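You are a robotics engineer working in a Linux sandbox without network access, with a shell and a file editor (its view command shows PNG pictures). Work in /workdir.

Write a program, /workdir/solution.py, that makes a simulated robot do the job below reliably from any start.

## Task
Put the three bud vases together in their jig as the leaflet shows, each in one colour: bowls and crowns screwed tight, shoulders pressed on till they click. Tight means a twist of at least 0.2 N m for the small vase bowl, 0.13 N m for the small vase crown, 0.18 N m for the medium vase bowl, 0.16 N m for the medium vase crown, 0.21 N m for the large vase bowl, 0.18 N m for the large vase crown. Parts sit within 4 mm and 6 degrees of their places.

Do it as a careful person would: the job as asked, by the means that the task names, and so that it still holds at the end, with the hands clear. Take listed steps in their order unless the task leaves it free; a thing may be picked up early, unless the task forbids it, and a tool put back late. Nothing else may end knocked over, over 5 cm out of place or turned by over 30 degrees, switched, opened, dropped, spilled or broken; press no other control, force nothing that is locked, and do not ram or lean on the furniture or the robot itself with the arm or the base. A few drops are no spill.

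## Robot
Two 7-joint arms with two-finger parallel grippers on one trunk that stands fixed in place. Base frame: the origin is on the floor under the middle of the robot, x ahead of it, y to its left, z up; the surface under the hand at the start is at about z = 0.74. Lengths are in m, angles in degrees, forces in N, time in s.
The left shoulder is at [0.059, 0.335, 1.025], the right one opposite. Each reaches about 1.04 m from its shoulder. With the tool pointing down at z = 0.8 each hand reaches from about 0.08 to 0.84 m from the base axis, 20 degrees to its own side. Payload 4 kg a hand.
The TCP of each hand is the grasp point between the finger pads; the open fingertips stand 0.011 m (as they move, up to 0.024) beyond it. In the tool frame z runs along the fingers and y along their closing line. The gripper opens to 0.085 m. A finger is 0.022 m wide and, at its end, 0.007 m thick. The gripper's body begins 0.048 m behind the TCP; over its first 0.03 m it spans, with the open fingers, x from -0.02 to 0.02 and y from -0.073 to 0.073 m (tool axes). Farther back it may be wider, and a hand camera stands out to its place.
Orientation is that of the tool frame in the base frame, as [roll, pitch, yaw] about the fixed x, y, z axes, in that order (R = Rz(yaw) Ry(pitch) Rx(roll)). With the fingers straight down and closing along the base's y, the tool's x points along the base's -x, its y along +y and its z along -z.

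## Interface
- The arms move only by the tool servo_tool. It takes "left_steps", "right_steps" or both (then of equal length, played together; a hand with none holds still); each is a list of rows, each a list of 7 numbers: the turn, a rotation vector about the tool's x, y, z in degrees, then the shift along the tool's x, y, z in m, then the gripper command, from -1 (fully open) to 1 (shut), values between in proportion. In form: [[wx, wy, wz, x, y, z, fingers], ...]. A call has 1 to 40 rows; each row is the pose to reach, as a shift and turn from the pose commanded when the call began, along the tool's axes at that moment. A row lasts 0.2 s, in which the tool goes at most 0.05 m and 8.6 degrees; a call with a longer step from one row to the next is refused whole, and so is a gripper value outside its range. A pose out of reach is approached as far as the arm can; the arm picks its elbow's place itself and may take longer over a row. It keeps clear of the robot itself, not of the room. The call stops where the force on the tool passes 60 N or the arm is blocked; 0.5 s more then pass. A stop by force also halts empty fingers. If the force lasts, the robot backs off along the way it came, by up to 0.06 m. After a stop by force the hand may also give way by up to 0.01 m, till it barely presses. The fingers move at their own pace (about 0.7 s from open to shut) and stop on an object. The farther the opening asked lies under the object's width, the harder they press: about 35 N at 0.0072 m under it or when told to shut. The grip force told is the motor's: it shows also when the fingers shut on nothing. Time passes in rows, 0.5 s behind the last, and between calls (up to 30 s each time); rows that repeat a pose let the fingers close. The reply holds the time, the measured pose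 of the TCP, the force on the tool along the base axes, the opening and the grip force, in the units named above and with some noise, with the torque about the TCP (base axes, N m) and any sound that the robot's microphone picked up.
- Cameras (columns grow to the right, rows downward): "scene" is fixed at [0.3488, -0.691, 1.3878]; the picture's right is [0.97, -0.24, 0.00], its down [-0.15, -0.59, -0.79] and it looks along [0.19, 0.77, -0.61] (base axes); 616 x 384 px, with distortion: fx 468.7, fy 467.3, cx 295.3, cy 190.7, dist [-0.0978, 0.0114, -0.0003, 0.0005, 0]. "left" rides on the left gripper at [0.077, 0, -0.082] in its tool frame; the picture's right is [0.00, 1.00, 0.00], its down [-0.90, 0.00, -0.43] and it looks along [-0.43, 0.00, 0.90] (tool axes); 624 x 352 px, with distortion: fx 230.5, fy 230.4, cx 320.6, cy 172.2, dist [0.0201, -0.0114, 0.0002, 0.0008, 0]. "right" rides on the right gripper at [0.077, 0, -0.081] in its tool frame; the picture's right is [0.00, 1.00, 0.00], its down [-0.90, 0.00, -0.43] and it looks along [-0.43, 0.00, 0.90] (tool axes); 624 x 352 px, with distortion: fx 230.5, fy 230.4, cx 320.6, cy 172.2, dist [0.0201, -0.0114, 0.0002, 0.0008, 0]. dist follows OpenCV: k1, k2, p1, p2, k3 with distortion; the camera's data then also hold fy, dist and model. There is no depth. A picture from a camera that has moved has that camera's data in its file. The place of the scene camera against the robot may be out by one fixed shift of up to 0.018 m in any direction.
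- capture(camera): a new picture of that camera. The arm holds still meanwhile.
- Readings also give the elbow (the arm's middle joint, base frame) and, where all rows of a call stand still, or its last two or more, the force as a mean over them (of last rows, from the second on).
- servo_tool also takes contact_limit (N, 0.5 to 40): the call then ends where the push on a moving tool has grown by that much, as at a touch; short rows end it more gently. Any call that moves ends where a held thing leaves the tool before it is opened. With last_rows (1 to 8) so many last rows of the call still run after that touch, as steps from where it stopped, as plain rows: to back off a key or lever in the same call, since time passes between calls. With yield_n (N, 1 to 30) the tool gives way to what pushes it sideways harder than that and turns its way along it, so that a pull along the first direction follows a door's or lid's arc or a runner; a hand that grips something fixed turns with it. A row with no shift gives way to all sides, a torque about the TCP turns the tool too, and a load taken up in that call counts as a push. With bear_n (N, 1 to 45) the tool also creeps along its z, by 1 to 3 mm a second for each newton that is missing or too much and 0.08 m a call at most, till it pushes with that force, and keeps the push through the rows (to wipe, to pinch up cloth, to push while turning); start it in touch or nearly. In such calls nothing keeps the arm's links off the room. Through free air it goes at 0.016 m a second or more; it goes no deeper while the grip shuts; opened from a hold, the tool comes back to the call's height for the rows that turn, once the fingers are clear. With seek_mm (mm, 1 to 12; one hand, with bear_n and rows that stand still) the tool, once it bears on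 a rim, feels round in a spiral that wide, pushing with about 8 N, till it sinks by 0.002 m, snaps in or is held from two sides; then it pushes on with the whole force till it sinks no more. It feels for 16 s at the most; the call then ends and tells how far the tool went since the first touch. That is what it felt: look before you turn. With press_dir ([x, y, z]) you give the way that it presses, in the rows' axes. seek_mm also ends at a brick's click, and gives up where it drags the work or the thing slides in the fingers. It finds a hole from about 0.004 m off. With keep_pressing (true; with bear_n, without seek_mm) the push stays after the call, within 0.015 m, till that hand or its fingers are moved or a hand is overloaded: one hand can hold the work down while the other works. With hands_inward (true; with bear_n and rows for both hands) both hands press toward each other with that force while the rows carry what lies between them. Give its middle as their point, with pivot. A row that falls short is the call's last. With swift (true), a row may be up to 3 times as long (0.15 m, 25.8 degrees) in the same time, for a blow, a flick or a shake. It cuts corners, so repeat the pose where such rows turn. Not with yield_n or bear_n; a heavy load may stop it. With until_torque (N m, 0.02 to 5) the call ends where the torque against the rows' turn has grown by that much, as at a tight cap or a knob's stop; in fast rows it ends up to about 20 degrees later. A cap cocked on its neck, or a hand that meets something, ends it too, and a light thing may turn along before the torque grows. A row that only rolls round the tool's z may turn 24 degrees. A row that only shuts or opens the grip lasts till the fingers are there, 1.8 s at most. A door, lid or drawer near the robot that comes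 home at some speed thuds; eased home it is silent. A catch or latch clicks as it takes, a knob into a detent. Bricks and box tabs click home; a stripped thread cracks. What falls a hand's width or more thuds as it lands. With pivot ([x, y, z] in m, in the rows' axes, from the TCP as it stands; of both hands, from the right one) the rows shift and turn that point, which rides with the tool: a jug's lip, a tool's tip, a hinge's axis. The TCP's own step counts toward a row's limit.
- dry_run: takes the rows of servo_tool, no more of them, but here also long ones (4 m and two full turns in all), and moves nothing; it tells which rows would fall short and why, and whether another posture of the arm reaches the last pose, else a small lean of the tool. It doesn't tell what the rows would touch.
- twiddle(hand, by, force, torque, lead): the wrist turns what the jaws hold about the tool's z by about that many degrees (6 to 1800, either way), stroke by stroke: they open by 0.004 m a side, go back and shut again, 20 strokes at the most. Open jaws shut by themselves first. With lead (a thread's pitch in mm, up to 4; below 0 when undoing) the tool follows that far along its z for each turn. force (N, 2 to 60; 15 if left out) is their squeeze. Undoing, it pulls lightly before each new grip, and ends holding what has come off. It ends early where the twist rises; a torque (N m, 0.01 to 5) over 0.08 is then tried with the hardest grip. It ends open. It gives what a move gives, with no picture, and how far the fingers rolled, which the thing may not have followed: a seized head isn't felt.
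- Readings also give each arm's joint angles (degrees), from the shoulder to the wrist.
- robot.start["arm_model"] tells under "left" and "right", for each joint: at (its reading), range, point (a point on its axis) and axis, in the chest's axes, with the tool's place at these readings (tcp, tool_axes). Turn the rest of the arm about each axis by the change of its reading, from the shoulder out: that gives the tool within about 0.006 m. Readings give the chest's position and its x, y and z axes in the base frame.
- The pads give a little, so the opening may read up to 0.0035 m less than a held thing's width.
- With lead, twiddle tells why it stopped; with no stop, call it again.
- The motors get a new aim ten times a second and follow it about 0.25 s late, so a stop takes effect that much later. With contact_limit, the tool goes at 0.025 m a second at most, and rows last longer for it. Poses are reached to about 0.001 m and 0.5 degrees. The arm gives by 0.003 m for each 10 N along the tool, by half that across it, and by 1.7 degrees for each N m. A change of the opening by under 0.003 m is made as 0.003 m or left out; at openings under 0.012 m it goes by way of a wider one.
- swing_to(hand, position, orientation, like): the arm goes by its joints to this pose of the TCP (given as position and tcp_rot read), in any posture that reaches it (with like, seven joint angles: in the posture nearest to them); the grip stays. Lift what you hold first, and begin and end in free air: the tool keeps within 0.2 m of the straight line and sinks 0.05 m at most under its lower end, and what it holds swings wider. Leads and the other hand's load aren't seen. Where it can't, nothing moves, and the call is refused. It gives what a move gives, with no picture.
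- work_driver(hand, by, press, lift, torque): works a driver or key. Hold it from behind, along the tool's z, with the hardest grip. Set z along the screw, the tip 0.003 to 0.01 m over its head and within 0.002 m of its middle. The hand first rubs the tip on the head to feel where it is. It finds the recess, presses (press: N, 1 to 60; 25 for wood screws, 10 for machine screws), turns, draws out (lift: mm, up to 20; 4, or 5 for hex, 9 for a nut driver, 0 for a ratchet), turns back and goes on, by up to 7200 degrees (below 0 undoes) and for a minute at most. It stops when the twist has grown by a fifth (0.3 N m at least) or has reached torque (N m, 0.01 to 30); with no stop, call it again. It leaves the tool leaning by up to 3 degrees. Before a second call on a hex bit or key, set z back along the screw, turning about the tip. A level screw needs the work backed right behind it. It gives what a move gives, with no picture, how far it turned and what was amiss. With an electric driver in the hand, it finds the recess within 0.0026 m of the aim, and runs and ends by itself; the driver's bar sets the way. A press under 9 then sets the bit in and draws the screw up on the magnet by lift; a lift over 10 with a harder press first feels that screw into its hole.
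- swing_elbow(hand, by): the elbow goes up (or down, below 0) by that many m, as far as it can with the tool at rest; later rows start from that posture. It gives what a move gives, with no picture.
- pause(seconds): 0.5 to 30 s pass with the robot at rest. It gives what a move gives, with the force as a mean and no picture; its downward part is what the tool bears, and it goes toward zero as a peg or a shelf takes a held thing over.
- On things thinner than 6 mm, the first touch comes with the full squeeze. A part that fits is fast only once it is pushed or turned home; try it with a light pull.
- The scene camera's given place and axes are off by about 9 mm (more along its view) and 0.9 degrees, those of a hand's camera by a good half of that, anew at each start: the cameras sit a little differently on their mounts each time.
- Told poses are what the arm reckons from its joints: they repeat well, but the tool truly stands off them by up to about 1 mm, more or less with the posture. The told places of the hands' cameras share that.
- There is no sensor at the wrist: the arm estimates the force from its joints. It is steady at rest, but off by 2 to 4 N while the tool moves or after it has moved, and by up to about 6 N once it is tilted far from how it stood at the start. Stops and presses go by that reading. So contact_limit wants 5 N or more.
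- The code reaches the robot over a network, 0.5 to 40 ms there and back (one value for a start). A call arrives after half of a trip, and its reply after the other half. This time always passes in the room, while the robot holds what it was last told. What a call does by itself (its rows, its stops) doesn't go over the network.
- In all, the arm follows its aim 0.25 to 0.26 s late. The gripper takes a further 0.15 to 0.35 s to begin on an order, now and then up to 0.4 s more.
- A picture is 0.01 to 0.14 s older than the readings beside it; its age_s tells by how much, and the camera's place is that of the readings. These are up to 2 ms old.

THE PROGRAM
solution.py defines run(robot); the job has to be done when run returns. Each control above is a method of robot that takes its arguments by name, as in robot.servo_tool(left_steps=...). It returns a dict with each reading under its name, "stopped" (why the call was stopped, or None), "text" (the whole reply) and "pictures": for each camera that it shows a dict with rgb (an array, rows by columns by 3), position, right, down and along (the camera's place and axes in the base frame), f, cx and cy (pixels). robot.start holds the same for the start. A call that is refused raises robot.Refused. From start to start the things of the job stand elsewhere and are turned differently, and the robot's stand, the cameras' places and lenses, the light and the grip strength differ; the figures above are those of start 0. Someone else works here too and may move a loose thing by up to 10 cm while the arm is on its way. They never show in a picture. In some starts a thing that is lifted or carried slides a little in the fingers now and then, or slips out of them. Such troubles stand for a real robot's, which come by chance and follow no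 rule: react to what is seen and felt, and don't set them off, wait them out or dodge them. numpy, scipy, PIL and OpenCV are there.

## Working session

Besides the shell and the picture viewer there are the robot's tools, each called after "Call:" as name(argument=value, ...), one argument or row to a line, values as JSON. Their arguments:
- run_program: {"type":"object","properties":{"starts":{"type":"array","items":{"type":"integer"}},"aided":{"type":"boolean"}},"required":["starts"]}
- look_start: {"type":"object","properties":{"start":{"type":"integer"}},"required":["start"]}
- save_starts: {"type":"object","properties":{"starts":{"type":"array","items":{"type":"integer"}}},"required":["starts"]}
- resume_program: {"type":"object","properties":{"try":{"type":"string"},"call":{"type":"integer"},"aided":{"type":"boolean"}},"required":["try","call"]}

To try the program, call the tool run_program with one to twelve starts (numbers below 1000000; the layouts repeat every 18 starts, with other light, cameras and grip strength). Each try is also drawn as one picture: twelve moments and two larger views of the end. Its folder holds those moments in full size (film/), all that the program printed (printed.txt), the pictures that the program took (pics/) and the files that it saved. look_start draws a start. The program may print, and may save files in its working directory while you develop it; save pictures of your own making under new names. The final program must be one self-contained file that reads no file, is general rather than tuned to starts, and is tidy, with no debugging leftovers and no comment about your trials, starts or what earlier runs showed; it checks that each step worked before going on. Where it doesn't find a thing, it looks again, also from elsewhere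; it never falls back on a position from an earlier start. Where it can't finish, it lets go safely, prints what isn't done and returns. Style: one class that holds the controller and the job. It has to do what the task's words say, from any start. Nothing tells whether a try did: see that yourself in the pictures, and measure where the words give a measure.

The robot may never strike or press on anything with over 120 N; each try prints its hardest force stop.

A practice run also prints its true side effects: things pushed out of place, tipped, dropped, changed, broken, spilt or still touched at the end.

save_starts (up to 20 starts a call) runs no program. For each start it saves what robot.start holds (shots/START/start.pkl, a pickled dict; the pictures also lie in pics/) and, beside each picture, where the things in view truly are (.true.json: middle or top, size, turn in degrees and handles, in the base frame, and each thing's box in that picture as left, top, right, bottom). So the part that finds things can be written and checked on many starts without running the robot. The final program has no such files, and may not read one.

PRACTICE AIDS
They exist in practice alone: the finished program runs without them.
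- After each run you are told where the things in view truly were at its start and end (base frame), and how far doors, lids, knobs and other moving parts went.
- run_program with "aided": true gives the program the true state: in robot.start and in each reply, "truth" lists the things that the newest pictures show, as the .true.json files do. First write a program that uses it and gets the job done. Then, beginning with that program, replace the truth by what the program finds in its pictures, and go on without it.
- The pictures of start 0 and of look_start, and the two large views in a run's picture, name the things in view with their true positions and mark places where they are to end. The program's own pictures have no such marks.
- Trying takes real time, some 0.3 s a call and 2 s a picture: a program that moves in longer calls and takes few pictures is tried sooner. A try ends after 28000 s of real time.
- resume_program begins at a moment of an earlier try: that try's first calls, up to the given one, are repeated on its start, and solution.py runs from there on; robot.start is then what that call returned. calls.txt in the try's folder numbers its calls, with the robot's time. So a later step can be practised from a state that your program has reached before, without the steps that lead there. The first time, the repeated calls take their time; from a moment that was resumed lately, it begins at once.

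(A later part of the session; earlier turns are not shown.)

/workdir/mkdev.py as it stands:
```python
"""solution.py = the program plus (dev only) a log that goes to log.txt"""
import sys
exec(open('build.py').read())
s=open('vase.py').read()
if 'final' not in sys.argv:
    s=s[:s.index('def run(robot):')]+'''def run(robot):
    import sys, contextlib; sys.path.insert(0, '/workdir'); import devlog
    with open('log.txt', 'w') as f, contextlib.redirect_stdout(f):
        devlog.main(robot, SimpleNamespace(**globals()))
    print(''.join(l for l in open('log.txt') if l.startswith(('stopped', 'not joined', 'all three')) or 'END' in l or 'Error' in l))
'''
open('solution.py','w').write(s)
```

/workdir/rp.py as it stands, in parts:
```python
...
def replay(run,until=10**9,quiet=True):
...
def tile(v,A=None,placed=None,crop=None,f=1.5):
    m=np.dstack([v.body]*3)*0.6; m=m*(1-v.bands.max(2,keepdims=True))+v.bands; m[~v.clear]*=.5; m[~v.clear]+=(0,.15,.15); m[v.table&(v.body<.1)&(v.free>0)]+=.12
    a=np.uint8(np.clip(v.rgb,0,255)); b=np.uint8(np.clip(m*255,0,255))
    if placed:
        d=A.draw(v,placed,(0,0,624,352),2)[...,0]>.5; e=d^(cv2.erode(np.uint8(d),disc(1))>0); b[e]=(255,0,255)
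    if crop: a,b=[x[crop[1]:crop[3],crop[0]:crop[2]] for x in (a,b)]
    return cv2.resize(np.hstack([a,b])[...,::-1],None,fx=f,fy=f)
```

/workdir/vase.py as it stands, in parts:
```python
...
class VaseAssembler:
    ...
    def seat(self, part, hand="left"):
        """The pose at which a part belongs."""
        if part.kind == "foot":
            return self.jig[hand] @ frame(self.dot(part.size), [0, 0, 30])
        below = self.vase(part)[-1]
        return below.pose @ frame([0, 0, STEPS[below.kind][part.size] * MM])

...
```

```bash
cd /workdir && python3 mkdev.py && cat dev.py rp.py calls.py
```

```text
"""Development helpers: record every call, and replay a recording offline."""
import pickle, time, traceback, numpy as np, cv2, glob, json, os
class Recorder:
    def __init__(s, robot):
        s._r = robot; s.start = robot.start; s.Refused = robot.Refused; s.truth = {}; s.n = 0; s.twiddles = []
        s.f = open('calls.pkl', 'wb'); s._log('start', {}, robot.start, 0); s.spent = {}
    def _log(s, name, kw, rep, dt):
        d = rep
        if isinstance(rep, dict):
            d = dict(rep)
            d['pictures'] = {k: {**p, 'rgb': cv2.imencode('.png', p['rgb'])[1]} for k, p in rep.get('pictures', {}).items()}
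            for t in rep.get('truth', []): s.truth[t['name']] = t
        pickle.dump((name, kw, d, dt), s.f); s.f.flush()
    def __getattr__(s, name):
        f = getattr(s._r, name)
        def g(**kw):
            t = time.time(); s.n += 1
            try: rep = f(**kw)
            except s.Refused as e:
                s._log(name, kw, 'REFUSED ' + str(e), 0); raise
            dt = time.time() - t; a = s.spent.setdefault(name, [0, 0]); a[0] += 1; a[1] += dt
            if name == 'twiddle': s.twiddles.append(rep)
            s._log(name, kw, rep, dt); return rep
        return g
def load(path):
    out = []
    with open(os.path.join(path, 'calls.pkl'), 'rb') as f:
        while True:
            try: c = pickle.load(f)
            except (EOFError, pickle.UnpicklingError): return out
            out.append(c)
def unpack(rep):
    d = dict(rep); d['pictures'] = {k: {**p, 'rgb': cv2.imdecode(p['rgb'], 1)} for k, p in rep['pictures'].items()}; return d
class Diverged(BaseException): pass
class Replayer:
    class Refused(Exception): pass
        s.calls = load(path); s.n = 0; s.truth = {}; s.twiddles = []; s.spent = {}; s.start = s._get(s.calls[0][2])
    def _get(s, rep):
        for t in rep.get('truth', []): s.truth[t['name']] = t
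        return unpack(rep)
    def __getattr__(s, name):
        def g(**kw):
            s.n += 1
            if s.n >= len(s.calls) or s.calls[s.n][0] != name: raise Diverged(f'{s.n} {name}')
            rep = s.calls[s.n][2]
            if isinstance(rep, str): raise s.Refused(rep)
            if name == 'twiddle': s.twiddles.append(rep)
            return s._get(rep)
        return g
"""replay a run offline; collects views. usage: from rp import *; A,views=replay(run, until_call)"""
import vase,dev,devlog,contextlib,io,sys
from vase import *
np.set_printoptions(precision=3,suppress=True,linewidth=170)
def replay(run,until=10**9,quiet=True):
    R=dev.Replayer(run); R.calls=R.calls[:until+1]; L=devlog.make(vase); views={}
    class K(L):
        def look(s,h):
            v=super().look(h); views[R.n]=v; v.truth=dict(R.truth); return v
    A=K(R)
    try:
        with contextlib.redirect_stdout(io.StringIO() if quiet else sys.stdout): A.run()
    except dev.Diverged as e: print('diverged',e)
    return A,views
def tile(v,A=None,placed=None,crop=None,f=1.5):
    m=np.dstack([v.body]*3)*0.6; m=m*(1-v.bands.max(2,keepdims=True))+v.bands; m[~v.clear]*=.5; m[~v.clear]+=(0,.15,.15); m[v.table&(v.body<.1)&(v.free>0)]+=.12
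    a=np.uint8(np.clip(v.rgb,0,255)); b=np.uint8(np.clip(m*255,0,255))
    if placed:
        d=A.draw(v,placed,(0,0,624,352),2)[...,0]>.5; e=d^(cv2.erode(np.uint8(d),disc(1))>0); b[e]=(255,0,255)
    if crop: a,b=[x[crop[1]:crop[3],crop[0]:crop[2]] for x in (a,b)]
    return cv2.resize(np.hstack([a,b])[...,::-1],None,fx=f,fy=f)
import dev,sys,numpy as np
a=int(sys.argv[2]) if len(sys.argv)>2 else 0; b=int(sys.argv[3]) if len(sys.argv)>3 else 99999
for i,(n,kw,r,dt) in enumerate(dev.load(sys.argv[1])):
    if not a<=i<=b or n=='start': continue
    if isinstance(r,str): print(i,n,r); continue
    if n=='capture': print(i,'capture',kw['camera']); continue
    h=kw.get('hand') or ('left' if 'left_steps' in kw else 'right')
    extra=[l[:150] for l in r['text'].split('\n') if not l.startswith(('left_','right_','chest','time_s','left joints','right joints'))]
    if n=='dry_run': print(i,n,h,extra); continue
    print(i,n[:7],h[0],len(kw.get(h+'_steps',[])),{k:v for k,v in kw.items() if 'steps' not in k and k!='hand'} or '',r['time_s'],r[h+'_position'],[round(x) for x in r[h+'_joint angles']],'ey',round(r[h+'_elbow'][1],2),'w',r[h+'_gripper_width'],'Fz',r[h+'_force'][2],extra or '')
```

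Call:
run_program(
  starts=[0,3,13],
  aided=true,
)

```text
start 0: the program ran to its end; ended at 983 s after 463 calls; force stops 0; side effects: none; picture: runs/015_start0/film.png
truly, at the start (base frame, m): small vase foot middle [0.601, 0.28, 0.768], turned -175.0 degrees; small vase stem middle [0.731, 0.115, 0.75], turned -30.0 degrees; medium vase foot middle [0.451, 0.522, 0.771], turned 143.0 degrees; medium vase stem middle [0.401, 0.209, 0.751], turned -35.0 degrees; large vase foot middle [0.605, 0.516, 0.774], turned 167.0 degrees; large vase stem middle [0.699, 0.312, 0.753], turned -122.0 degrees; small vase bowl middle [0.584, -0.223, 0.757], turned -63.0 degrees; small vase shoulder middle [0.328, -0.147, 0.759], turned 110.0 degrees; small vase crown middle [0.424, 0.275, 0.754], turned -124.0 degrees; medium vase bowl middle [0.736, -0.286, 0.759], turned -36.0 degrees; medium vase shoulder middle [0.644, 0.111, 0.762], turned -32.0 degrees; medium vase crown middle [0.47, -0.264, 0.755], turned 97.0 degrees; large vase bowl middle [0.394, 0.105, 0.761], turned -100.0 degrees; large vase shoulder middle [0.714, -0.013, 0.764], turned 160.0 degrees; large vase crown middle [0.85, 0.382, 0.757], turned -146.0 degrees
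truly, at the end (base frame, m): small vase foot middle [0.513, 0.18, 0.778], turned -150.0 degrees; small vase stem middle [0.512, 0.181, 0.789], turned 107.0 degrees; medium vase foot middle [0.512, 0.08, 0.781], turned 92.0 degrees; medium vase stem middle [0.401, 0.209, 0.751], turned -35.0 degrees; large vase foot middle [0.513, -0.02, 0.784], turned 150.0 degrees; large vase stem middle [0.699, 0.312, 0.753], turned -122.0 degrees; small vase bowl middle [0.584, -0.223, 0.757], turned -63.0 degrees; small vase shoulder middle [0.328, -0.147, 0.759], turned 110.0 degrees; small vase crown middle [0.424, 0.275, 0.754], turned -124.0 degrees; medium vase bowl middle [0.736, -0.286, 0.759], turned -36.0 degrees; medium vase shoulder middle [0.644, 0.111, 0.762], turned -32.0 degrees; large vase bowl middle [0.394, 0.105, 0.761], turned -100.0 degrees; large vase shoulder middle [0.714, -0.013, 0.764], turned 160.0 degrees; large vase crown middle [0.85, 0.382, 0.757], turned -146.0 degrees; cross block middle [0.587, -0.805, 0.75], turned 0.0 degrees; washer board middle [0.427, -0.815, 0.749], turned -90.0 degrees
stopped: gave up on the small vase stem
not joined: small vase stem, medium vase stem, large vase stem, small vase bowl, medium vase bowl, large vase bowl, small vase shoulder, medium vase shoulder, large vase shoulder, small vase crown, medium vase crown, large vase crown
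 982.6 #463 END real 1119s cpu 121s elbow-wall 0.157 {'servo_tool': (258, 753), 'swing_to': (11, 22), 'capture': (194, 220)}

start 3: the program ran to its end; ended at 3172 s after 1245 calls; force stops 0; side effects: none; picture: runs/015_start3/film.png
truly, at the start (base frame, m): small vase foot middle [0.533, 0.241, 0.768], turned 79.0 degrees; small vase stem middle [0.732, 0.117, 0.75], turned -147.0 degrees; medium vase foot middle [0.513, 0.436, 0.771], turned -102.0 degrees; medium vase stem middle [0.619, 0.479, 0.751], turned -95.0 degrees; large vase foot middle [0.389, 0.063, 0.774], turned 174.0 degrees; large vase stem middle [0.728, -0.074, 0.753], turned -44.0 degrees; small vase bowl middle [0.398, -0.251, 0.757], turned -163.0 degrees; small vase shoulder middle [0.641, -0.306, 0.759], turned 144.0 degrees; small vase crown middle [0.649, 0.15, 0.754], turned -83.0 degrees; medium vase bowl middle [0.556, -0.231, 0.759], turned 168.0 degrees; medium vase shoulder middle [0.665, 0.021, 0.762], turned 97.0 degrees; medium vase crown middle [0.838, -0.277, 0.755], turned -45.0 degrees; large vase bowl middle [0.722, -0.182, 0.761], turned -70.0 degrees; large vase shoulder middle [0.402, -0.153, 0.764], turned -128.0 degrees; large vase crown middle [0.695, 0.286, 0.757], turned -126.0 degrees
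truly, at the end (base frame, m): small vase foot middle [0.512, 0.13, 0.778], turned 91.0 degrees; small vase stem middle [0.513, 0.13, 0.789], turned 71.0 degrees; medium vase foot middle [0.512, 0.03, 0.781], turned -89.0 degrees; large vase foot middle [0.512, -0.07, 0.784], turned -151.0 degrees; small vase bowl middle [0.398, -0.251, 0.757], turned -163.0 degrees; small vase shoulder middle [0.641, -0.306, 0.759], turned 144.0 degrees; small vase crown middle [0.649, 0.15, 0.754], turned -83.0 degrees; medium vase bowl middle [0.556, -0.231, 0.759], turned 168.0 degrees; medium vase crown middle [0.838, -0.277, 0.755], turned -45.0 degrees; large vase bowl middle [0.722, -0.182, 0.761], turned -70.0 degrees; large vase shoulder middle [0.402, -0.153, 0.764], turned -128.0 degrees; large vase crown middle [0.695, 0.286, 0.757], turned -126.0 degrees
stopped: gave up on the small vase stem
not joined: small vase stem, medium vase stem, large vase stem, small vase bowl, medium vase bowl, large vase bowl, small vase shoulder, medium vase shoulder, large vase shoulder, small vase crown, medium vase crown, large vase crown
3172.3 #1245 END real 4316s cpu 911s elbow-wall 0.144 {'servo_tool': (671, 2628), 'swing_to': (48, 138), 'capture': (525, 608)}

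start 13: the program ran to its end; ended at 1422 s after 685 calls; force stops 0; side effects: none; picture: runs/015_start13/film.png
truly, at the start (base frame, m): small vase foot middle [0.746, 0.118, 0.768], turned 81.0 degrees; small vase stem middle [0.401, 0.01, 0.75], turned 68.0 degrees; medium vase foot middle [0.45, 0.124, 0.771], turned -5.0 degrees; medium vase stem middle [0.643, -0.029, 0.751], turned 7.0 degrees; large vase foot middle [0.705, 0.244, 0.774], turned 30.0 degrees; large vase stem middle [0.691, -0.017, 0.753], turned -142.0 degrees; small vase bowl middle [0.436, -0.425, 0.757], turned -90.0 degrees; small vase shoulder middle [0.665, -0.097, 0.759], turned 2.0 degrees; small vase crown middle [0.764, 0.041, 0.754], turned 164.0 degrees; medium vase bowl middle [0.742, -0.253, 0.759], turned 5.0 degrees; medium vase shoulder middle [0.769, -0.177, 0.762], turned 80.0 degrees; medium vase crown middle [0.56, -0.33, 0.755], turned -178.0 degrees; large vase bowl middle [0.604, -0.417, 0.761], turned 138.0 degrees; large vase shoulder middle [0.764, -0.377, 0.764], turned 138.0 degrees; large vase crown middle [0.572, 0.195, 0.757], turned 21.0 degrees
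truly, at the end (base frame, m): small vase foot middle [0.562, -0.02, 0.778], turned 90.0 degrees; small vase stem middle [0.562, -0.02, 0.789], turned 23.0 degrees; medium vase foot middle [0.562, -0.12, 0.781], turned 31.0 degrees; medium vase stem middle [0.643, -0.029, 0.751], turned 7.0 degrees; large vase foot middle [0.562, -0.22, 0.784], turned -28.0 degrees; large vase stem middle [0.691, -0.017, 0.753], turned -142.0 degrees; small vase bowl middle [0.436, -0.425, 0.757], turned -90.0 degrees; small vase shoulder middle [0.665, -0.097, 0.759], turned 2.0 degrees; small vase crown middle [0.764, 0.041, 0.754], turned 164.0 degrees; medium vase bowl middle [0.742, -0.253, 0.759], turned 5.0 degrees; medium vase crown middle [0.56, -0.33, 0.755], turned -178.0 degrees; large vase bowl middle [0.604, -0.417, 0.761], turned 138.0 degrees; large vase shoulder middle [0.764, -0.377, 0.764], turned 138.0 degrees; large vase crown middle [0.572, 0.195, 0.757], turned 21.0 degrees
stopped: gave up on the small vase stem
not joined: small vase stem, medium vase stem, large vase stem, small vase bowl, medium vase bowl, large vase bowl, small vase shoulder, medium vase shoulder, large vase shoulder, small vase crown, medium vase crown, large vase crown
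1421.7 #685 END real 1751s cpu 198s elbow-wall 0.124 {'servo_tool': (380, 1170), 'swing_to': (13, 38), 'capture': (282, 326)}
```

```bash
cd /workdir && cut -c1-260 runs/015_start0/log.txt | head -120
```

```text
   6.0 #2    square_up left [32.0, 20.0, 29.0, 89.0, -10.0, 73.0, 21.0] [12.0, 19.0, 0.0, 88.0, -0.0, 72.0, 11.0] []
  10.9 #4    square_up right [-4.0, 23.0, -27.0, 83.0, 10.0, 77.0, 16.0] [13.0, 20.0, -1.0, 83.0, 0.0, 77.0, 26.0] []
  52.1 #29    square_up left [-46.0, 13.0, -36.0, 95.0, 8.0, 74.0, 8.0] [-17.0, 10.0, -1.0, 96.0, 0.0, 74.0, 17.0] []
  89.8 #51 recognise 22 views 13s missing [] moved []
  89.8 #51    jig [0.5111, 0.0801] [0.5118, 0.0796] wall 0.676 tilted []
  89.8 #51 PICK small foot left [0.6, 0.28, 0.8] yaw -6 pitch 0->0 w 0.005 to seat
 105.2 #54    confirm 0.86 [-0.5, 0.3] err[-1.1, 0.4, -0.6] tilt 0 dyaw 0.1 w 0.0304
 108.8 #57    confirm 0.90 [0.1, -0.3] err[-1.0, 0.1, -0.6] tilt 0 dyaw 0.9 w 0.0304
 114.8 #63    confirm 0.88 [-0.1, 0.2] err[-1.1, 0.2, -0.6] tilt 0 dyaw 0.1 w 0.0048
 118.2 #65    grip 0.69 shift [-0.8, -0.5, 0.0] turn [-0.0, -0.0, 1.1] err[-0.8, -0.0, -0.3] tilt 0 dyaw 0.0
 119.8 #67    grip 0.72 shift [-1.5, -0.0, -0.0] turn [0.0, 0.0, -2.3] err[-1.7, -0.5, -0.3] tilt 0 dyaw 0.0
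 123.4 #69    servo {'contact_limit': 6} gap 0.1 F [-0.5, -0.5, 1.0] ["stopped in row 9 (left hand): the force on the tool changed by as much as was asked; the commanded pose now lies on the row's line, as far along as the tool got"]
 126.7 #72    measure 0.76 [-0.5, -0.4] err[-2.3, -0.3, -0.6] tilt 0 dyaw -0.0
 126.7 #72    joint 0.76
joined the small vase foot
 126.7 #72 PICK medium foot left [0.45, 0.523, 0.805] yaw 26 pitch 0->0 w 0.006 to seat
 130.1 #74    confirm 0.87 [0.1, -0.6] err[-1.0, 0.3, -0.6] tilt 0 dyaw -0.2 w 0.0300
 133.8 #77    confirm 0.92 [-0.1, 0.0] err[-1.1, 0.3, -0.6] tilt 0 dyaw 0.2 w 0.0300
 139.8 #83    confirm 0.90 [-0.3, 0.8] err[-0.4, 0.1, -0.6] tilt 0 dyaw 0.6 w 0.0057
 146.0 #85    grip 0.87 shift [-0.2, 0.6, -0.0] turn [0.0, 0.0, -5.4] err[0.0, 0.8, 2.8] tilt 0 dyaw -3.2
 147.6 #87    grip 0.81 shift [-1.7, 0.4, 0.0] turn [0.0, -0.0, -4.8] err[-0.9, -0.2, 2.3] tilt 0 dyaw -3.1
 153.1 #92    servo {'contact_limit': 6} gap 6.2 F [-0.3, -0.4, 2.0] ["stopped in row 5 (left hand): the force on the tool changed by as much as was asked; the commanded pose now lies on the row's line, as far along as the tool got"]
 170.6 #93    servo {'bear_n': 10, 'seek_mm': 3} gap 1.5 F [-2.8, -3.5, 9.0] ['the left tool went since the first touch: [0.0003, 0.0004, -0.0007]']
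 174.5 #96    measure 0.84 [-0.8, 0.4] err[-1.7, 0.5, -0.6] tilt 0 dyaw -2.0
 174.5 #96    joint 0.84
joined the medium vase foot
 174.5 #96 PICK large foot left [0.604, 0.516, 0.81] yaw 18 pitch 0->0 w 0.008 to seat
 179.0 #98    confirm 0.85 [-0.2, -0.3] err[-1.4, -0.6, -0.2] tilt 0 dyaw -0.1 w 0.0300
 182.9 #101    confirm 0.89 [0.1, 0.1] err[-1.3, -0.5, -0.2] tilt 0 dyaw -0.4 w 0.0300
 188.5 #107    confirm 0.88 [-0.4, 0.4] err[-1.7, -0.1, -0.2] tilt 0 dyaw -0.3 w 0.0076
 196.3 #109    grip 0.84 shift [-0.4, -0.1, 0.0] turn [-0.0, 0.0, 2.8] err[-2.0, -0.2, -0.4] tilt 1 dyaw -0.0
 198.0 #111    grip 0.79 shift [-1.2, -0.2, 0.0] turn [0.0, -0.0, 2.8] err[-1.7, 0.2, 0.2] tilt 0 dyaw -0.1
 204.4 #116    servo {'contact_limit': 6} gap -0.0 F [-0.6, -1.1, 0.8] ["stopped in row 9 (left hand): the force on the tool changed by as much as was asked; the commanded pose now lies on the row's line, as far along as the tool got"]
 207.7 #119    measure 0.75 [-0.0, 0.2] err[-2.0, 0.2, -0.2] tilt 0 dyaw -0.0
 207.7 #119    joint 0.75
joined the large vase foot
 207.7 #119 PICK small stem left [0.728, 0.113, 0.768] yaw -158 pitch -10->-10 w 0.02 to [0.66, 0.2]
 214.9 #121    confirm 0.83 [0.3, 0.6] err[0.0, 0.0, -0.4] tilt 0 w 0.0359
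 220.2 #124    confirm 0.86 [0.2, 0.1] err[0.2, 0.1, -0.4] tilt 0 w 0.0359
 225.8 #130    confirm 0.91 [-0.5, 0.7] err[-0.3, -0.2, -0.4] tilt 0 w 0.0199
 236.1 #132    servo {'contact_limit': 6}  F [-0.3, 0.0, 1.3] ["stopped in row 13 (left hand): the force on the tool changed by as much as was asked; the commanded pose now lies on the row's line, as far along as the tool got"]
 237.8 #133 PICK small stem left [0.657, 0.206, 0.767] yaw -52 pitch 0->0 w 0.02 to seat
 240.0 #135    confirm 0.81 [-0.6, 0.8] err[-0.6, 0.5, -0.4] tilt 0 w 0.0363
 245.4 #138    confirm 0.86 [-0.1, -0.3] err[-0.7, 0.2, -0.4] tilt 0 w 0.0363
 248.3 #141    confirm 0.90 [-0.5, -0.1] err[-1.2, 0.1, -0.4] tilt 0 w 0.0191
 252.4 #143    grip 0.90 shift [0.1, -0.4, -0.0] turn [-0.0, -0.0, 0.0] err[-1.5, -0.4, 0.3] tilt 0
 254.0 #145    grip 0.86 shift [-0.1, -0.2, -0.0] turn [-0.0, 0.0, -0.0] err[-1.3, -0.1, -0.2] tilt 1
 254.0 #145    measure 0.78 [0.9, 0.2] err[-1.4, -0.2, -0.6] tilt 0 dyaw -0.0
 262.2 #150    servo {'contact_limit': 6} gap 1.0 F [-1.1, -1.1, 1.4] ["stopped in row 18 (left hand): the force on the tool changed by as much as was asked; the commanded pose now lies on the row's line, as far along as the tool got"]
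 265.4 #153    measure 0.64 [-1.2, 0.4] err[-1.6, -0.8, -0.4] tilt 0
 265.4 #153    joint -0.14
setback: the small vase stem does not sit on its seat
 278.8 #159 recognise 3 views 0s missing ['small stem'] moved []
 300.2 #173    square_up left [-57.0, 17.0, -52.0, 95.0, 14.0, 75.0, 2.0] [-22.0, 10.0, -6.0, 96.0, 1.0, 74.0, 16.0] []
 317.4 #185 recognise 12 views 10s missing ['small stem'] moved []
 345.7 #191 recognise 3 views 0s missing ['small stem'] moved []
 353.2 #195 recognise 2 views 0s missing ['small stem'] moved []
 370.6 #201 recognise 3 views 2s missing ['small stem'] moved []
 389.6 #207 recognise 3 views 1s missing ['small stem'] moved []
 416.4 #222    square_up left [-52.0, 15.0, -44.0, 95.0, 11.0, 75.0, 6.0] [-17.0, 10.0, 0.0, 96.0, 0.0, 74.0, 17.0] []
 434.2 #234 recognise 12 views 11s missing ['small stem'] moved []
 463.2 #240 recognise 3 views 4s missing ['small stem'] moved []
 478.5 #246 recognise 3 views 0s missing ['small stem'] moved []
 488.4 #250 recognise 2 views 0s missing ['small stem'] moved []
 496.4 #254 recognise 2 views 0s missing ['small stem'] moved []
setback: not found: small vase stem
 502.6 #256    square_up right [5.0, 11.0, 29.0, 96.0, -6.0, 74.0, 25.0] [-18.0, 10.0, 1.0, 96.0, -0.0, 74.0, 19.0] []
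 515.8 #262 recognise 3 views 0s missing ['small stem'] moved []
 537.2 #276    square_up left [-57.0, 16.0, -52.0, 95.0, 13.0, 75.0, 3.0] [-22.0, 10.0, -6.0, 96.0, 1.0, 74.0, 16.0] []
 554.4 #288 recognise 12 views 10s missing ['small stem'] moved []
 581.4 #294 recognise 3 views 0s missing ['small stem'] moved []
 588.8 #298 recognise 2 views 0s missing ['small stem'] moved []
 605.9 #304 recognise 3 views 2s missing ['small stem'] moved []
 627.7 #311 recognise 3 views 0s missing ['small stem'] moved []
 651.3 #326    square_up left [-52.0, 15.0, -44.0, 95.0, 11.0, 75.0, 6.0] [-18.0, 11.0, -1.0, 96.0, 0.0, 74.0, 17.0] []
 669.1 #338 recognise 12 views 11s missing ['small stem'] moved []
 698.1 #344 recognise 3 views 6s missing ['small stem'] moved []
 714.8 #350 recognise 3 views 0s missing ['small stem'] moved []
 722.0 #352 recognise 1 views 0s missing ['small stem'] moved []
 738.7 #358 recognise 3 views 2s missing ['small stem'] moved []
setback: not found: small vase stem
 747.0 #360    square_up right [7.0, 11.0, 32.0, 96.0, -6.0, 74.0, 26.0] [-17.0, 11.0, 2.0, 96.0, -0.0, 74.0, 19.0] []
 760.2 #366 recognise 3 views 0s missing ['small stem'] moved []
 781.7 #380    square_up left [-56.0, 16.0, -51.0, 95.0, 13.0, 75.0, 3.0] [-22.0, 11.0, -6.0, 96.0, 2.0, 74.0, 16.0] []
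 798.9 #392 recognise 12 views 11s missing ['small stem'] moved []
 816.8 #396 recognise 2 views 0s missing ['small stem'] moved []
 836.3 #402 recognise 3 views 0s missing ['small stem'] moved []
 855.1 #408 recognise 3 views 3s missing ['small stem'] moved []
 874.7 #414 recognise 3 views 3s missing ['small stem'] moved []
 903.0 #429    square_up left [-51.0, 15.0, -44.0, 95.0, 11.0, 74.0, 6.0] [-18.0, 11.0, -1.0, 96.0, 1.0, 74.0, 16.0] []
 920.7 #441 recognise 12 views 10s missing ['small stem'] moved []
 949.2 #447 recognise 3 views 5s missing ['small stem'] moved []
 964.9 #453 recognise 3 views 0s missing ['small stem'] moved []
 976.6 #459 recognise 3 views 1s missing ['small stem'] moved []
 982.6 #463 recognise 2 views 1s missing ['small stem'] moved []
setback: not found: small vase stem
setback: the right hand finds no way to its rest
setback: the right hand finds no way to its rest
setback: the right hand finds no way to its rest
setback: the right hand finds no way to its rest
setback: the right hand finds no way to its rest
setback: the right hand finds no way to its rest
setback: the right hand finds no way to its rest
setback: the right hand finds no way to its rest
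setback: the right hand finds no way to its rest
stopped: gave up on the small vase stem
the hand is not at its rest: the right hand finds no way to its rest
not joined: small vase stem, medium vase stem, large vase stem, small vase bowl, medium vase bowl, large vase bowl, small vase shoulder, medium vase shoulder, large vase shoulder, small vase crown, medium vase crown, large vase crown
 982.6 #463 END real 1119s cpu 121s elbow-wall 0.157 {'servo_tool': (258, 753), 'swing_to': (11, 22), 'capture': (194, 220)}
```

```bash
cd /workdir; for k in 3 13; do echo == $k; cut -c1-200 runs/015_start$k/log.txt | grep -v square_up | awk '/small stem/{n++} {print} /does not sit/{c++; if(c==1){exit}}' | head -70; done; python3 - <<'E'
import sys; sys.path.insert(0,'.')
from rp import *
A,views=replay('runs/015_start0',153)
P=A.parts
print(sorted(views)[-8:])
ims=[]
for n in (141,143,145,153):
    v=views[n]
    placed=v.load or [(P[0],P[0].pose),(P[3],A.seat(P[3]))]
    ims.append(tile(v,A,placed,crop=(170,60,470,352),f=1.3))
cv2.imwrite('v/a.png',np.vstack([np.hstack(ims[:2]),np.hstack(ims[2:])]))
E
```

```text
== 3
  87.6 #50 recognise 22 views 23s missing ['small stem'] moved []
  87.6 #50    jig [0.5113, 0.0306] [0.5114, 0.0305] wall 0.624 tilted []
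 150.3 #78 recognise 12 views 6s missing [] moved []
 150.3 #78    found small stem [0.731, 0.117, 0.74] tilt 0 err[-0.6, 0.5, -0.4] tilt 0
 150.3 #78 PICK small foot left [0.532, 0.241, 0.8] yaw -11 pitch 0->0 w 0.005 to seat
 164.8 #82    confirm 0.88 [-0.4, 0.2] err[-1.5, 0.1, -0.6] tilt 0 dyaw -0.5 w 0.0303
 168.2 #85    confirm 0.90 [0.3, 0.3] err[-1.2, 0.4, -0.6] tilt 0 dyaw -2.4 w 0.0303
 171.3 #88    confirm 0.89 [0.0, 0.2] err[-1.2, 0.6, -0.6] tilt 0 dyaw -1.0 w 0.0048
 172.7 #89    servo {}  F [0.8, 0.5, 0.9] ['stopped in row 5 (left hand): the held thing left the tool; the commanded pose is now the measured one']
setback: the small vase foot slipped out of the fingers
 187.3 #96 recognise 3 views 0s missing [] moved []
 187.3 #96    found small foot [0.523, 0.224, 0.74] tilt 0 err[-0.9, 0.1, -0.6] tilt 0 dyaw 0.6
 187.3 #96 PICK small foot left [0.523, 0.224, 0.8] yaw -13 pitch 0->0 w 0.005 to seat
 191.9 #98    confirm 0.87 [-0.1, 0.3] err[-1.1, 0.4, -0.6] tilt 0 dyaw -1.0 w 0.0303
 195.4 #101    confirm 0.89 [0.4, -0.2] err[-0.7, 0.2, -0.6] tilt 0 dyaw -0.5 w 0.0303
 201.0 #107    confirm 0.88 [-0.0, 0.4] err[-0.7, 0.6, -0.6] tilt 0 dyaw -0.6 w 0.0048
 203.3 #109    grip 0.69 shift [-1.3, 0.2, -0.0] turn [0.0, -0.0, -4.8] err[-0.7, 0.5, -0.2] tilt 0 dyaw -0.2
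 204.9 #111    grip 0.00 shift [0.0, 0.0, 0.0] turn [-0.0, -0.0, -0.0] err[-1.4, 0.2, -0.6] tilt 0 dyaw -0.8
 211.1 #116    servo {'contact_limit': 6} gap -0.1 F [1.6, -0.8, 1.3] ["stopped in row 9 (left hand): the force on the tool changed by as much as was asked; the commanded pose now lies on the row's li
 214.4 #119    measure 0.75 [-0.3, 0.3] err[-1.2, 0.9, -0.6] tilt 0 dyaw -0.9
 214.4 #119    joint 0.75
joined the small vase foot
 214.4 #119 PICK medium foot left [0.512, 0.437, 0.805] yaw 13 pitch 0->0 w 0.006 to seat
 217.6 #121    confirm 0.87 [-0.4, -0.4] err[-1.7, 0.5, -0.6] tilt 0 dyaw 0.1 w 0.0300
 221.3 #124    confirm 0.91 [0.1, -0.1] err[-1.6, 0.4, -0.6] tilt 0 dyaw 0.1 w 0.0300
 226.0 #129    confirm 0.90 [-0.3, 0.4] err[-0.9, -0.2, -0.6] tilt 0 dyaw 0.1 w 0.0057
 232.4 #131    grip 0.86 shift [-0.3, -0.3, -0.0] turn [0.0, -0.0, 3.9] err[-1.2, -0.4, -0.6] tilt 0 dyaw 4.9
 233.9 #133    grip 0.78 shift [-1.2, -0.0, -0.0] turn [-0.0, -0.0, 5.8] err[-1.5, -0.5, -0.2] tilt 0 dyaw 4.2
 239.5 #138    servo {'contact_limit': 6} gap 4.6 F [-0.2, 0.3, 0.0] ["stopped in row 6 (left hand): the force on the tool changed by as much as was asked; the commanded pose now lies on the row's lin
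 256.6 #139    servo {'bear_n': 10, 'seek_mm': 3} gap -0.5 F [3.0, 1.8, 6.0] ['the left tool went since the first touch: [-0.0002, -0.0004, -0.0049]']
 260.3 #142    measure 0.83 [-0.8, -0.8] err[-1.6, -0.2, -0.6] tilt 0 dyaw -0.9
 260.3 #142    joint 0.83
joined the medium vase foot
 260.3 #142 PICK large foot left [0.388, 0.063, 0.81] yaw -40 pitch 0->0 w 0.008 to seat
 263.7 #144    confirm 0.83 [0.1, 0.1] err[-0.9, 0.5, -0.2] tilt 0 dyaw -2.0 w 0.0300
 267.6 #147    confirm 0.86 [-0.1, 0.0] err[-1.0, 0.5, -0.2] tilt 0 dyaw 1.7 w 0.0300
 273.2 #153    confirm 0.85 [0.3, 0.3] err[-0.7, 0.8, -0.2] tilt 0 dyaw 1.4 w 0.0075
 276.4 #155    grip 0.74 shift [-0.9, -0.5, 0.0] turn [-0.0, 0.0, 2.5] err[-1.7, -0.1, -0.3] tilt 0 dyaw 2.1
 278.0 #157    grip 0.72 shift [-2.2, -0.1, 0.0] turn [-0.0, -0.0, 1.1] err[-2.0, 0.7, -0.3] tilt 0 dyaw 2.1
 284.1 #162    servo {'contact_limit': 6} gap 0.3 F [1.0, 0.2, 1.0] ["stopped in row 8 (left hand): the force on the tool changed by as much as was asked; the commanded pose now lies on the row's line
 287.3 #165    measure 0.79 [-0.9, 0.4] err[-1.5, 1.0, -0.2] tilt 0 dyaw 1.1
 287.3 #165    joint 0.79
joined the large vase foot
 287.3 #165 PICK small stem left [0.729, 0.117, 0.768] yaw -158 pitch -10->-10 w 0.02 to [0.63, 0.22]
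 294.5 #167    confirm 0.76 [-0.5, -0.2] err[-0.8, 0.9, -0.4] tilt 0 w 0.0360
 299.7 #170    confirm 0.84 [0.2, -0.5] err[-0.6, 0.4, -0.4] tilt 0 w 0.0360
 305.3 #176    confirm 0.89 [-0.2, 0.7] err[0.1, 0.2, -0.4] tilt 0 w 0.0195
 306.7 #177    servo {}  F [1.9, -1.1, -1.2] ['stopped in row 5 (left hand): the held thing left the tool; the commanded pose is now the measured one']
setback: the small vase stem slipped out of the fingers
 317.9 #184 recognise 3 views 1s missing [] moved []
 317.9 #184    found small stem [0.689, 0.085, 0.747] tilt 75 err[-1.0, 1.0, -0.1] tilt 107
 329.4 #190 recognise 3 views 1s missing [] moved []
 329.4 #190    found small stem [0.7, 0.1, 0.753] tilt 106 err[-0.6, 0.8, -0.1] tilt 107
 329.4 #190 PICK small stem left [0.689, 0.086, 0.769] yaw -125 pitch -25->60 w 0.02 to [0.61, 0.27]
 334.3 #192    confirm 0.76 [-0.4, 0.2] err[-1.0, 1.0, -0.1] tilt 107 w 0.0360
 339.2 #195    confirm 0.81 [0.4, -1.0] err[-0.6, 0.0, -0.1] tilt 107 w 0.0360
 344.6 #201    confirm 0.88 [-0.9, 0.5] err[-0.5, -0.5, -0.1] tilt 107 w 0.0195
 357.0 #204    servo {'contact_limit': 6}  F [1.2, 0.4, 1.7] ["stopped in row 12 (left hand): the force on the tool changed by as much as was asked; the commanded pose now lies on the row's line, as f
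 374.1 #212 recognise 3 views 4s missing [] moved []
 374.1 #212    found small stem [0.606, 0.281, 0.74] tilt 0 err[-1.8, -0.1, -0.4] tilt 0
 374.1 #212 PICK small stem left [0.606, 0.281, 0.767] yaw -6 pitch 0->0 w 0.02 to seat
 380.0 #214    confirm 0.82 [0.4, 0.3] err[-1.4, 0.2, -0.4] tilt 0 w 0.0369
 384.6 #217    confirm 0.60 [-0.6, 0.2] err[-2.0, 0.4, -0.4] tilt 0 w 0.0369
 390.2 #223    confirm 0.72 [0.2, -0.1] err[-1.8, 0.3, -0.4] tilt 0 w 0.0201
 394.0 #225    grip 0.91 shift [0.4, -0.0, -0.0] turn [-0.0, -0.0, 0.0] err[-1.4, 0.1, -0.5] tilt 0
 395.6 #227    grip 0.70 shift [-0.6, 0.9, -0.0] turn [0.0, 0.0, 0.0] err[-1.4, -0.2, 0.3] tilt 0
 395.6 #227    measure 0.79 [0.5, 0.0] err[-0.7, 0.9, -0.6] tilt 0 dyaw -0.9
 403.3 #232    servo {'contact_limit': 6} gap 0.7 F [1.9, -0.6, 1.6] ["stopped in row 17 (left hand): the force on the tool changed by as much as was asked; the commanded pose now lies on the row's li
 406.6 #235    measure 0.68 [-0.5, -0.3] err[-2.2, 0.7, -0.4] tilt 0
 406.6 #235    joint -0.29
== 13
  83.3 #50 recognise 22 views 29s missing [] moved []
  83.3 #50    jig [0.5615, -0.1191] [0.5613, -0.1203] wall 0.479 tilted []
  83.3 #50 PICK small foot left [0.744, 0.12, 0.8] yaw -18 pitch 10->10 w 0.005 to [0.63, 0.11]
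 116.9 #54    confirm 0.87 [-0.9, 0.5] err[-0.5, 1.3, -0.6] tilt 0 dyaw -0.6 w 0.0300
 120.3 #57    confirm 0.91 [0.1, -0.3] err[-0.5, 1.1, -0.6] tilt 0 dyaw 1.4 w 0.0300
 123.0 #60    confirm 0.87 [0.0, 0.5] err[-1.4, 0.6, -0.6] tilt 0 dyaw 1.2 w 0.0048
 128.5 #62    servo {'contact_limit': 6}  F [0.8, -0.4, 0.9] ["stopped in row 13 (left hand): the force on the tool changed by as much as was asked; the commanded pose now lies on the row's line, as f
 130.2 #63 PICK small foot left [0.633, 0.107, 0.8] yaw -22 pitch 0->0 w 0.005 to seat
 131.9 #65    confirm 0.88 [-0.1, 0.3] err[-1.2, 0.8, -0.6] tilt 0 dyaw -0.3 w 0.0300
 135.8 #68    confirm 0.91 [0.1, 0.1] err[-1.1, 0.8, -0.6] tilt 0 dyaw 0.6 w 0.0300
 138.6 #71    confirm 0.89 [0.5, 0.7] err[-0.6, 0.5, -0.6] tilt 0 dyaw -0.5 w 0.0048
 141.8 #73    grip 0.72 shift [-1.6, -0.2, -0.0] turn [0.0, 0.0, -1.4] err[-1.2, 0.5, 0.2] tilt 0 dyaw -0.3
 143.4 #75    grip 0.73 shift [-1.9, -0.2, 0.0] turn [-0.0, 0.0, -3.3] err[-1.1, 0.5, 0.3] tilt 0 dyaw 0.1
 147.7 #78    servo {'contact_limit': 6} gap 0.1 F [0.9, 0.1, 1.0] ["stopped in row 8 (left hand): the force on the tool changed by as much as was asked; the commanded pose now lies on the row's line,
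 150.9 #81    measure 0.75 [-0.4, -0.2] err[-1.9, 0.8, -0.6] tilt 0 dyaw -0.0
 150.9 #81    joint 0.75
joined the small vase foot
 150.9 #81 PICK medium foot left [0.45, 0.125, 0.805] yaw -28 pitch 0->0 w 0.006 to seat
 153.5 #83    confirm 0.88 [-0.7, -0.1] err[-0.9, 0.8, -0.6] tilt 0 dyaw 0.1 w 0.0300
 157.2 #86    confirm 0.91 [0.0, 0.2] err[-0.9, 1.0, -0.6] tilt 0 dyaw -0.9 w 0.0300
 162.8 #92    confirm 0.90 [0.2, 0.4] err[-0.7, 1.4, -0.6] tilt 0 dyaw 0.5 w 0.0056
 166.7 #94    grip 0.78 shift [-0.9, -0.2, 0.0] turn [-0.0, -0.0, -0.2] err[-2.0, 1.0, -0.8] tilt 0 dyaw 0.6
 168.3 #96    grip 0.76 shift [-2.3, 0.0, 0.0] turn [-0.0, -0.0, -0.7] err[-1.4, 0.3, -0.8] tilt 0 dyaw 0.1
 174.0 #101    servo {'contact_limit': 6} gap 2.8 F [-0.2, -0.1, -1.1] ["stopped in row 7 (left hand): the force on the tool changed by as much as was asked; the commanded pose now lies on the row's l
 191.3 #102    servo {'bear_n': 10, 'seek_mm': 3} gap -1.6 F [-4.6, 4.8, 7.8] ['the left tool went since the first touch: [0.0006, -0.0003, -0.0011]']
 195.1 #104    joint 0.76
setback: the arm fell short
 195.1 #104 PICK medium foot right [0.562, -0.119, 0.815] yaw 23 pitch 0->0 w 0.006 to seat
 203.4 #107    confirm 0.00 [0.0, 0.0] err[-0.5, 0.9, -0.6] tilt 0 dyaw -3.0 w 0.0300
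 206.7 #110    confirm 0.00 [0.0, 0.0] err[-0.5, 0.9, -0.6] tilt 0 dyaw -3.0 w 0.0300
 212.2 #116    confirm 0.00 [0.0, 0.0] err[-0.5, -0.1, -0.6] tilt 1 dyaw -1.0 w 0.0056
 215.7 #119    measure 0.81 [-1.2, 0.3] err[-1.8, 0.0, -0.6] tilt 0 dyaw -1.0
 215.7 #119    joint 0.81
joined the medium vase foot
 215.7 #119 PICK large foot left [0.704, 0.245, 0.81] yaw -8 pitch 0->0 w 0.008 to [0.42, -0.09]
 223.7 #122    confirm 0.83 [-0.5, -0.2] err[-1.2, 1.0, -0.2] tilt 0 dyaw -0.1 w 0.0300
 227.3 #125    confirm 0.86 [-0.0, 0.1] err[-1.2, 1.1, -0.2] tilt 0 dyaw 0.1 w 0.0300
 232.9 #131    confirm 0.82 [0.0, 0.9] err[-1.2, 1.1, -0.2] tilt 0 dyaw -0.6 w 0.0076
 242.4 #133    servo {'contact_limit': 6}  F [-0.4, 1.6, -0.4] ["stopped in row 13 (left hand): the force on the tool changed by as much as was asked; the commanded pose now lies on the row's line, as
 244.2 #134 PICK large foot right [0.421, -0.089, 0.81] yaw 34 pitch 0->0 w 0.008 to seat
 252.6 #137    confirm 0.82 [-0.4, -1.6] err[-0.1, 0.1, -0.2] tilt 0 dyaw 0.8 w 0.0300
 256.5 #140    confirm 0.87 [-0.1, -0.2] err[-0.2, -0.1, -0.2] tilt 0 dyaw 0.5 w 0.0300
 259.1 #143    confirm 0.84 [-0.4, 0.5] err[-0.5, 0.3, -0.2] tilt 0 dyaw 1.9 w 0.0076
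 262.3 #145    grip 0.72 shift [-0.9, 0.2, -0.0] turn [0.0, 0.0, 2.9] err[-0.7, 0.5, -0.3] tilt 0 dyaw 2.0
 263.9 #147    grip 0.65 shift [-3.0, 0.6, 0.0] turn [0.0, -0.0, -1.0] err[-0.3, 0.3, -0.2] tilt 0 dyaw 2.0
 268.3 #150    servo {'contact_limit': 6} gap 4.0 F [-2.3, -0.3, -1.5] ["stopped in row 7 (right hand): the force on the tool changed by as much as was asked; the commanded pose now lies on the row's 
 285.4 #151    servo {'bear_n': 10, 'seek_mm': 3} gap -0.9 F [1.4, 2.5, 5.4] ['the right tool went since the first touch: [-0.0009, -0.0002, -0.0048]']
 289.5 #153    joint 0.65
setback: the arm fell short
 289.5 #153 PICK large foot right [0.561, -0.22, 0.82] yaw 13 pitch 0->0 w 0.008 to seat
 291.0 #155    confirm 0.00 [0.0, 0.0] err[-0.6, -0.3, -0.2] tilt 0 dyaw -2.0 w 0.0297
 294.8 #158    confirm 0.00 [0.0, 0.0] err[-0.6, -0.3, -0.2] tilt 0 dyaw -2.0 w 0.0297
 300.4 #164    confirm 0.00 [0.0, 0.0] err[-0.6, -0.3, -0.2] tilt 0 dyaw -2.0 w 0.0076
 303.8 #167    measure 0.68 [-0.7, 0.3] err[-1.4, 0.0, -0.2] tilt 0 dyaw -2.0
 303.8 #167    joint 0.68
joined the large vase foot
 303.8 #167 PICK small stem right [0.401, 0.01, 0.767] yaw 46 pitch 0->0 w 0.02 to seat
 307.2 #169    confirm 0.84 [0.7, -1.1] err[0.5, -0.7, -0.4] tilt 0 w 0.0356
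 312.4 #172    confirm 0.87 [-0.6, -0.3] err[-0.2, -1.0, -0.4] tilt 0 w 0.0356
 318.0 #178    confirm 0.90 [-0.8, 0.9] err[-0.9, -0.2, -0.4] tilt 0 w 0.0199
 321.0 #180    grip 0.91 shift [-0.7, -0.2, -0.0] turn [0.0, -0.0, -0.0] err[-0.5, -0.1, -0.1] tilt 0
 322.5 #182    grip 0.81 shift [-0.8, -0.7, -0.0] turn [0.0, -0.0, -0.0] err[-0.4, -0.8, -0.3] tilt 0
 322.5 #182    measure 0.78 [0.8, -0.9] err[-1.1, -0.1, -0.6] tilt 0 dyaw -0.0
 330.5 #187    servo {'contact_limit': 6} gap 0.8 F [-0.6, -0.6, 0.5] ["stopped in row 18 (right hand): the force on the tool changed by as much as was asked; the commanded pose now lies on the row's 
 333.7 #190    measure 0.71 [-1.1, 0.1] err[-1.1, -0.0, -0.4] tilt 0
 333.7 #190    joint -0.12
setback: the small vase stem does not sit on its seat
diverged 154 servo_tool
[124, 130, 135, 138, 141, 143, 145, 153]
```

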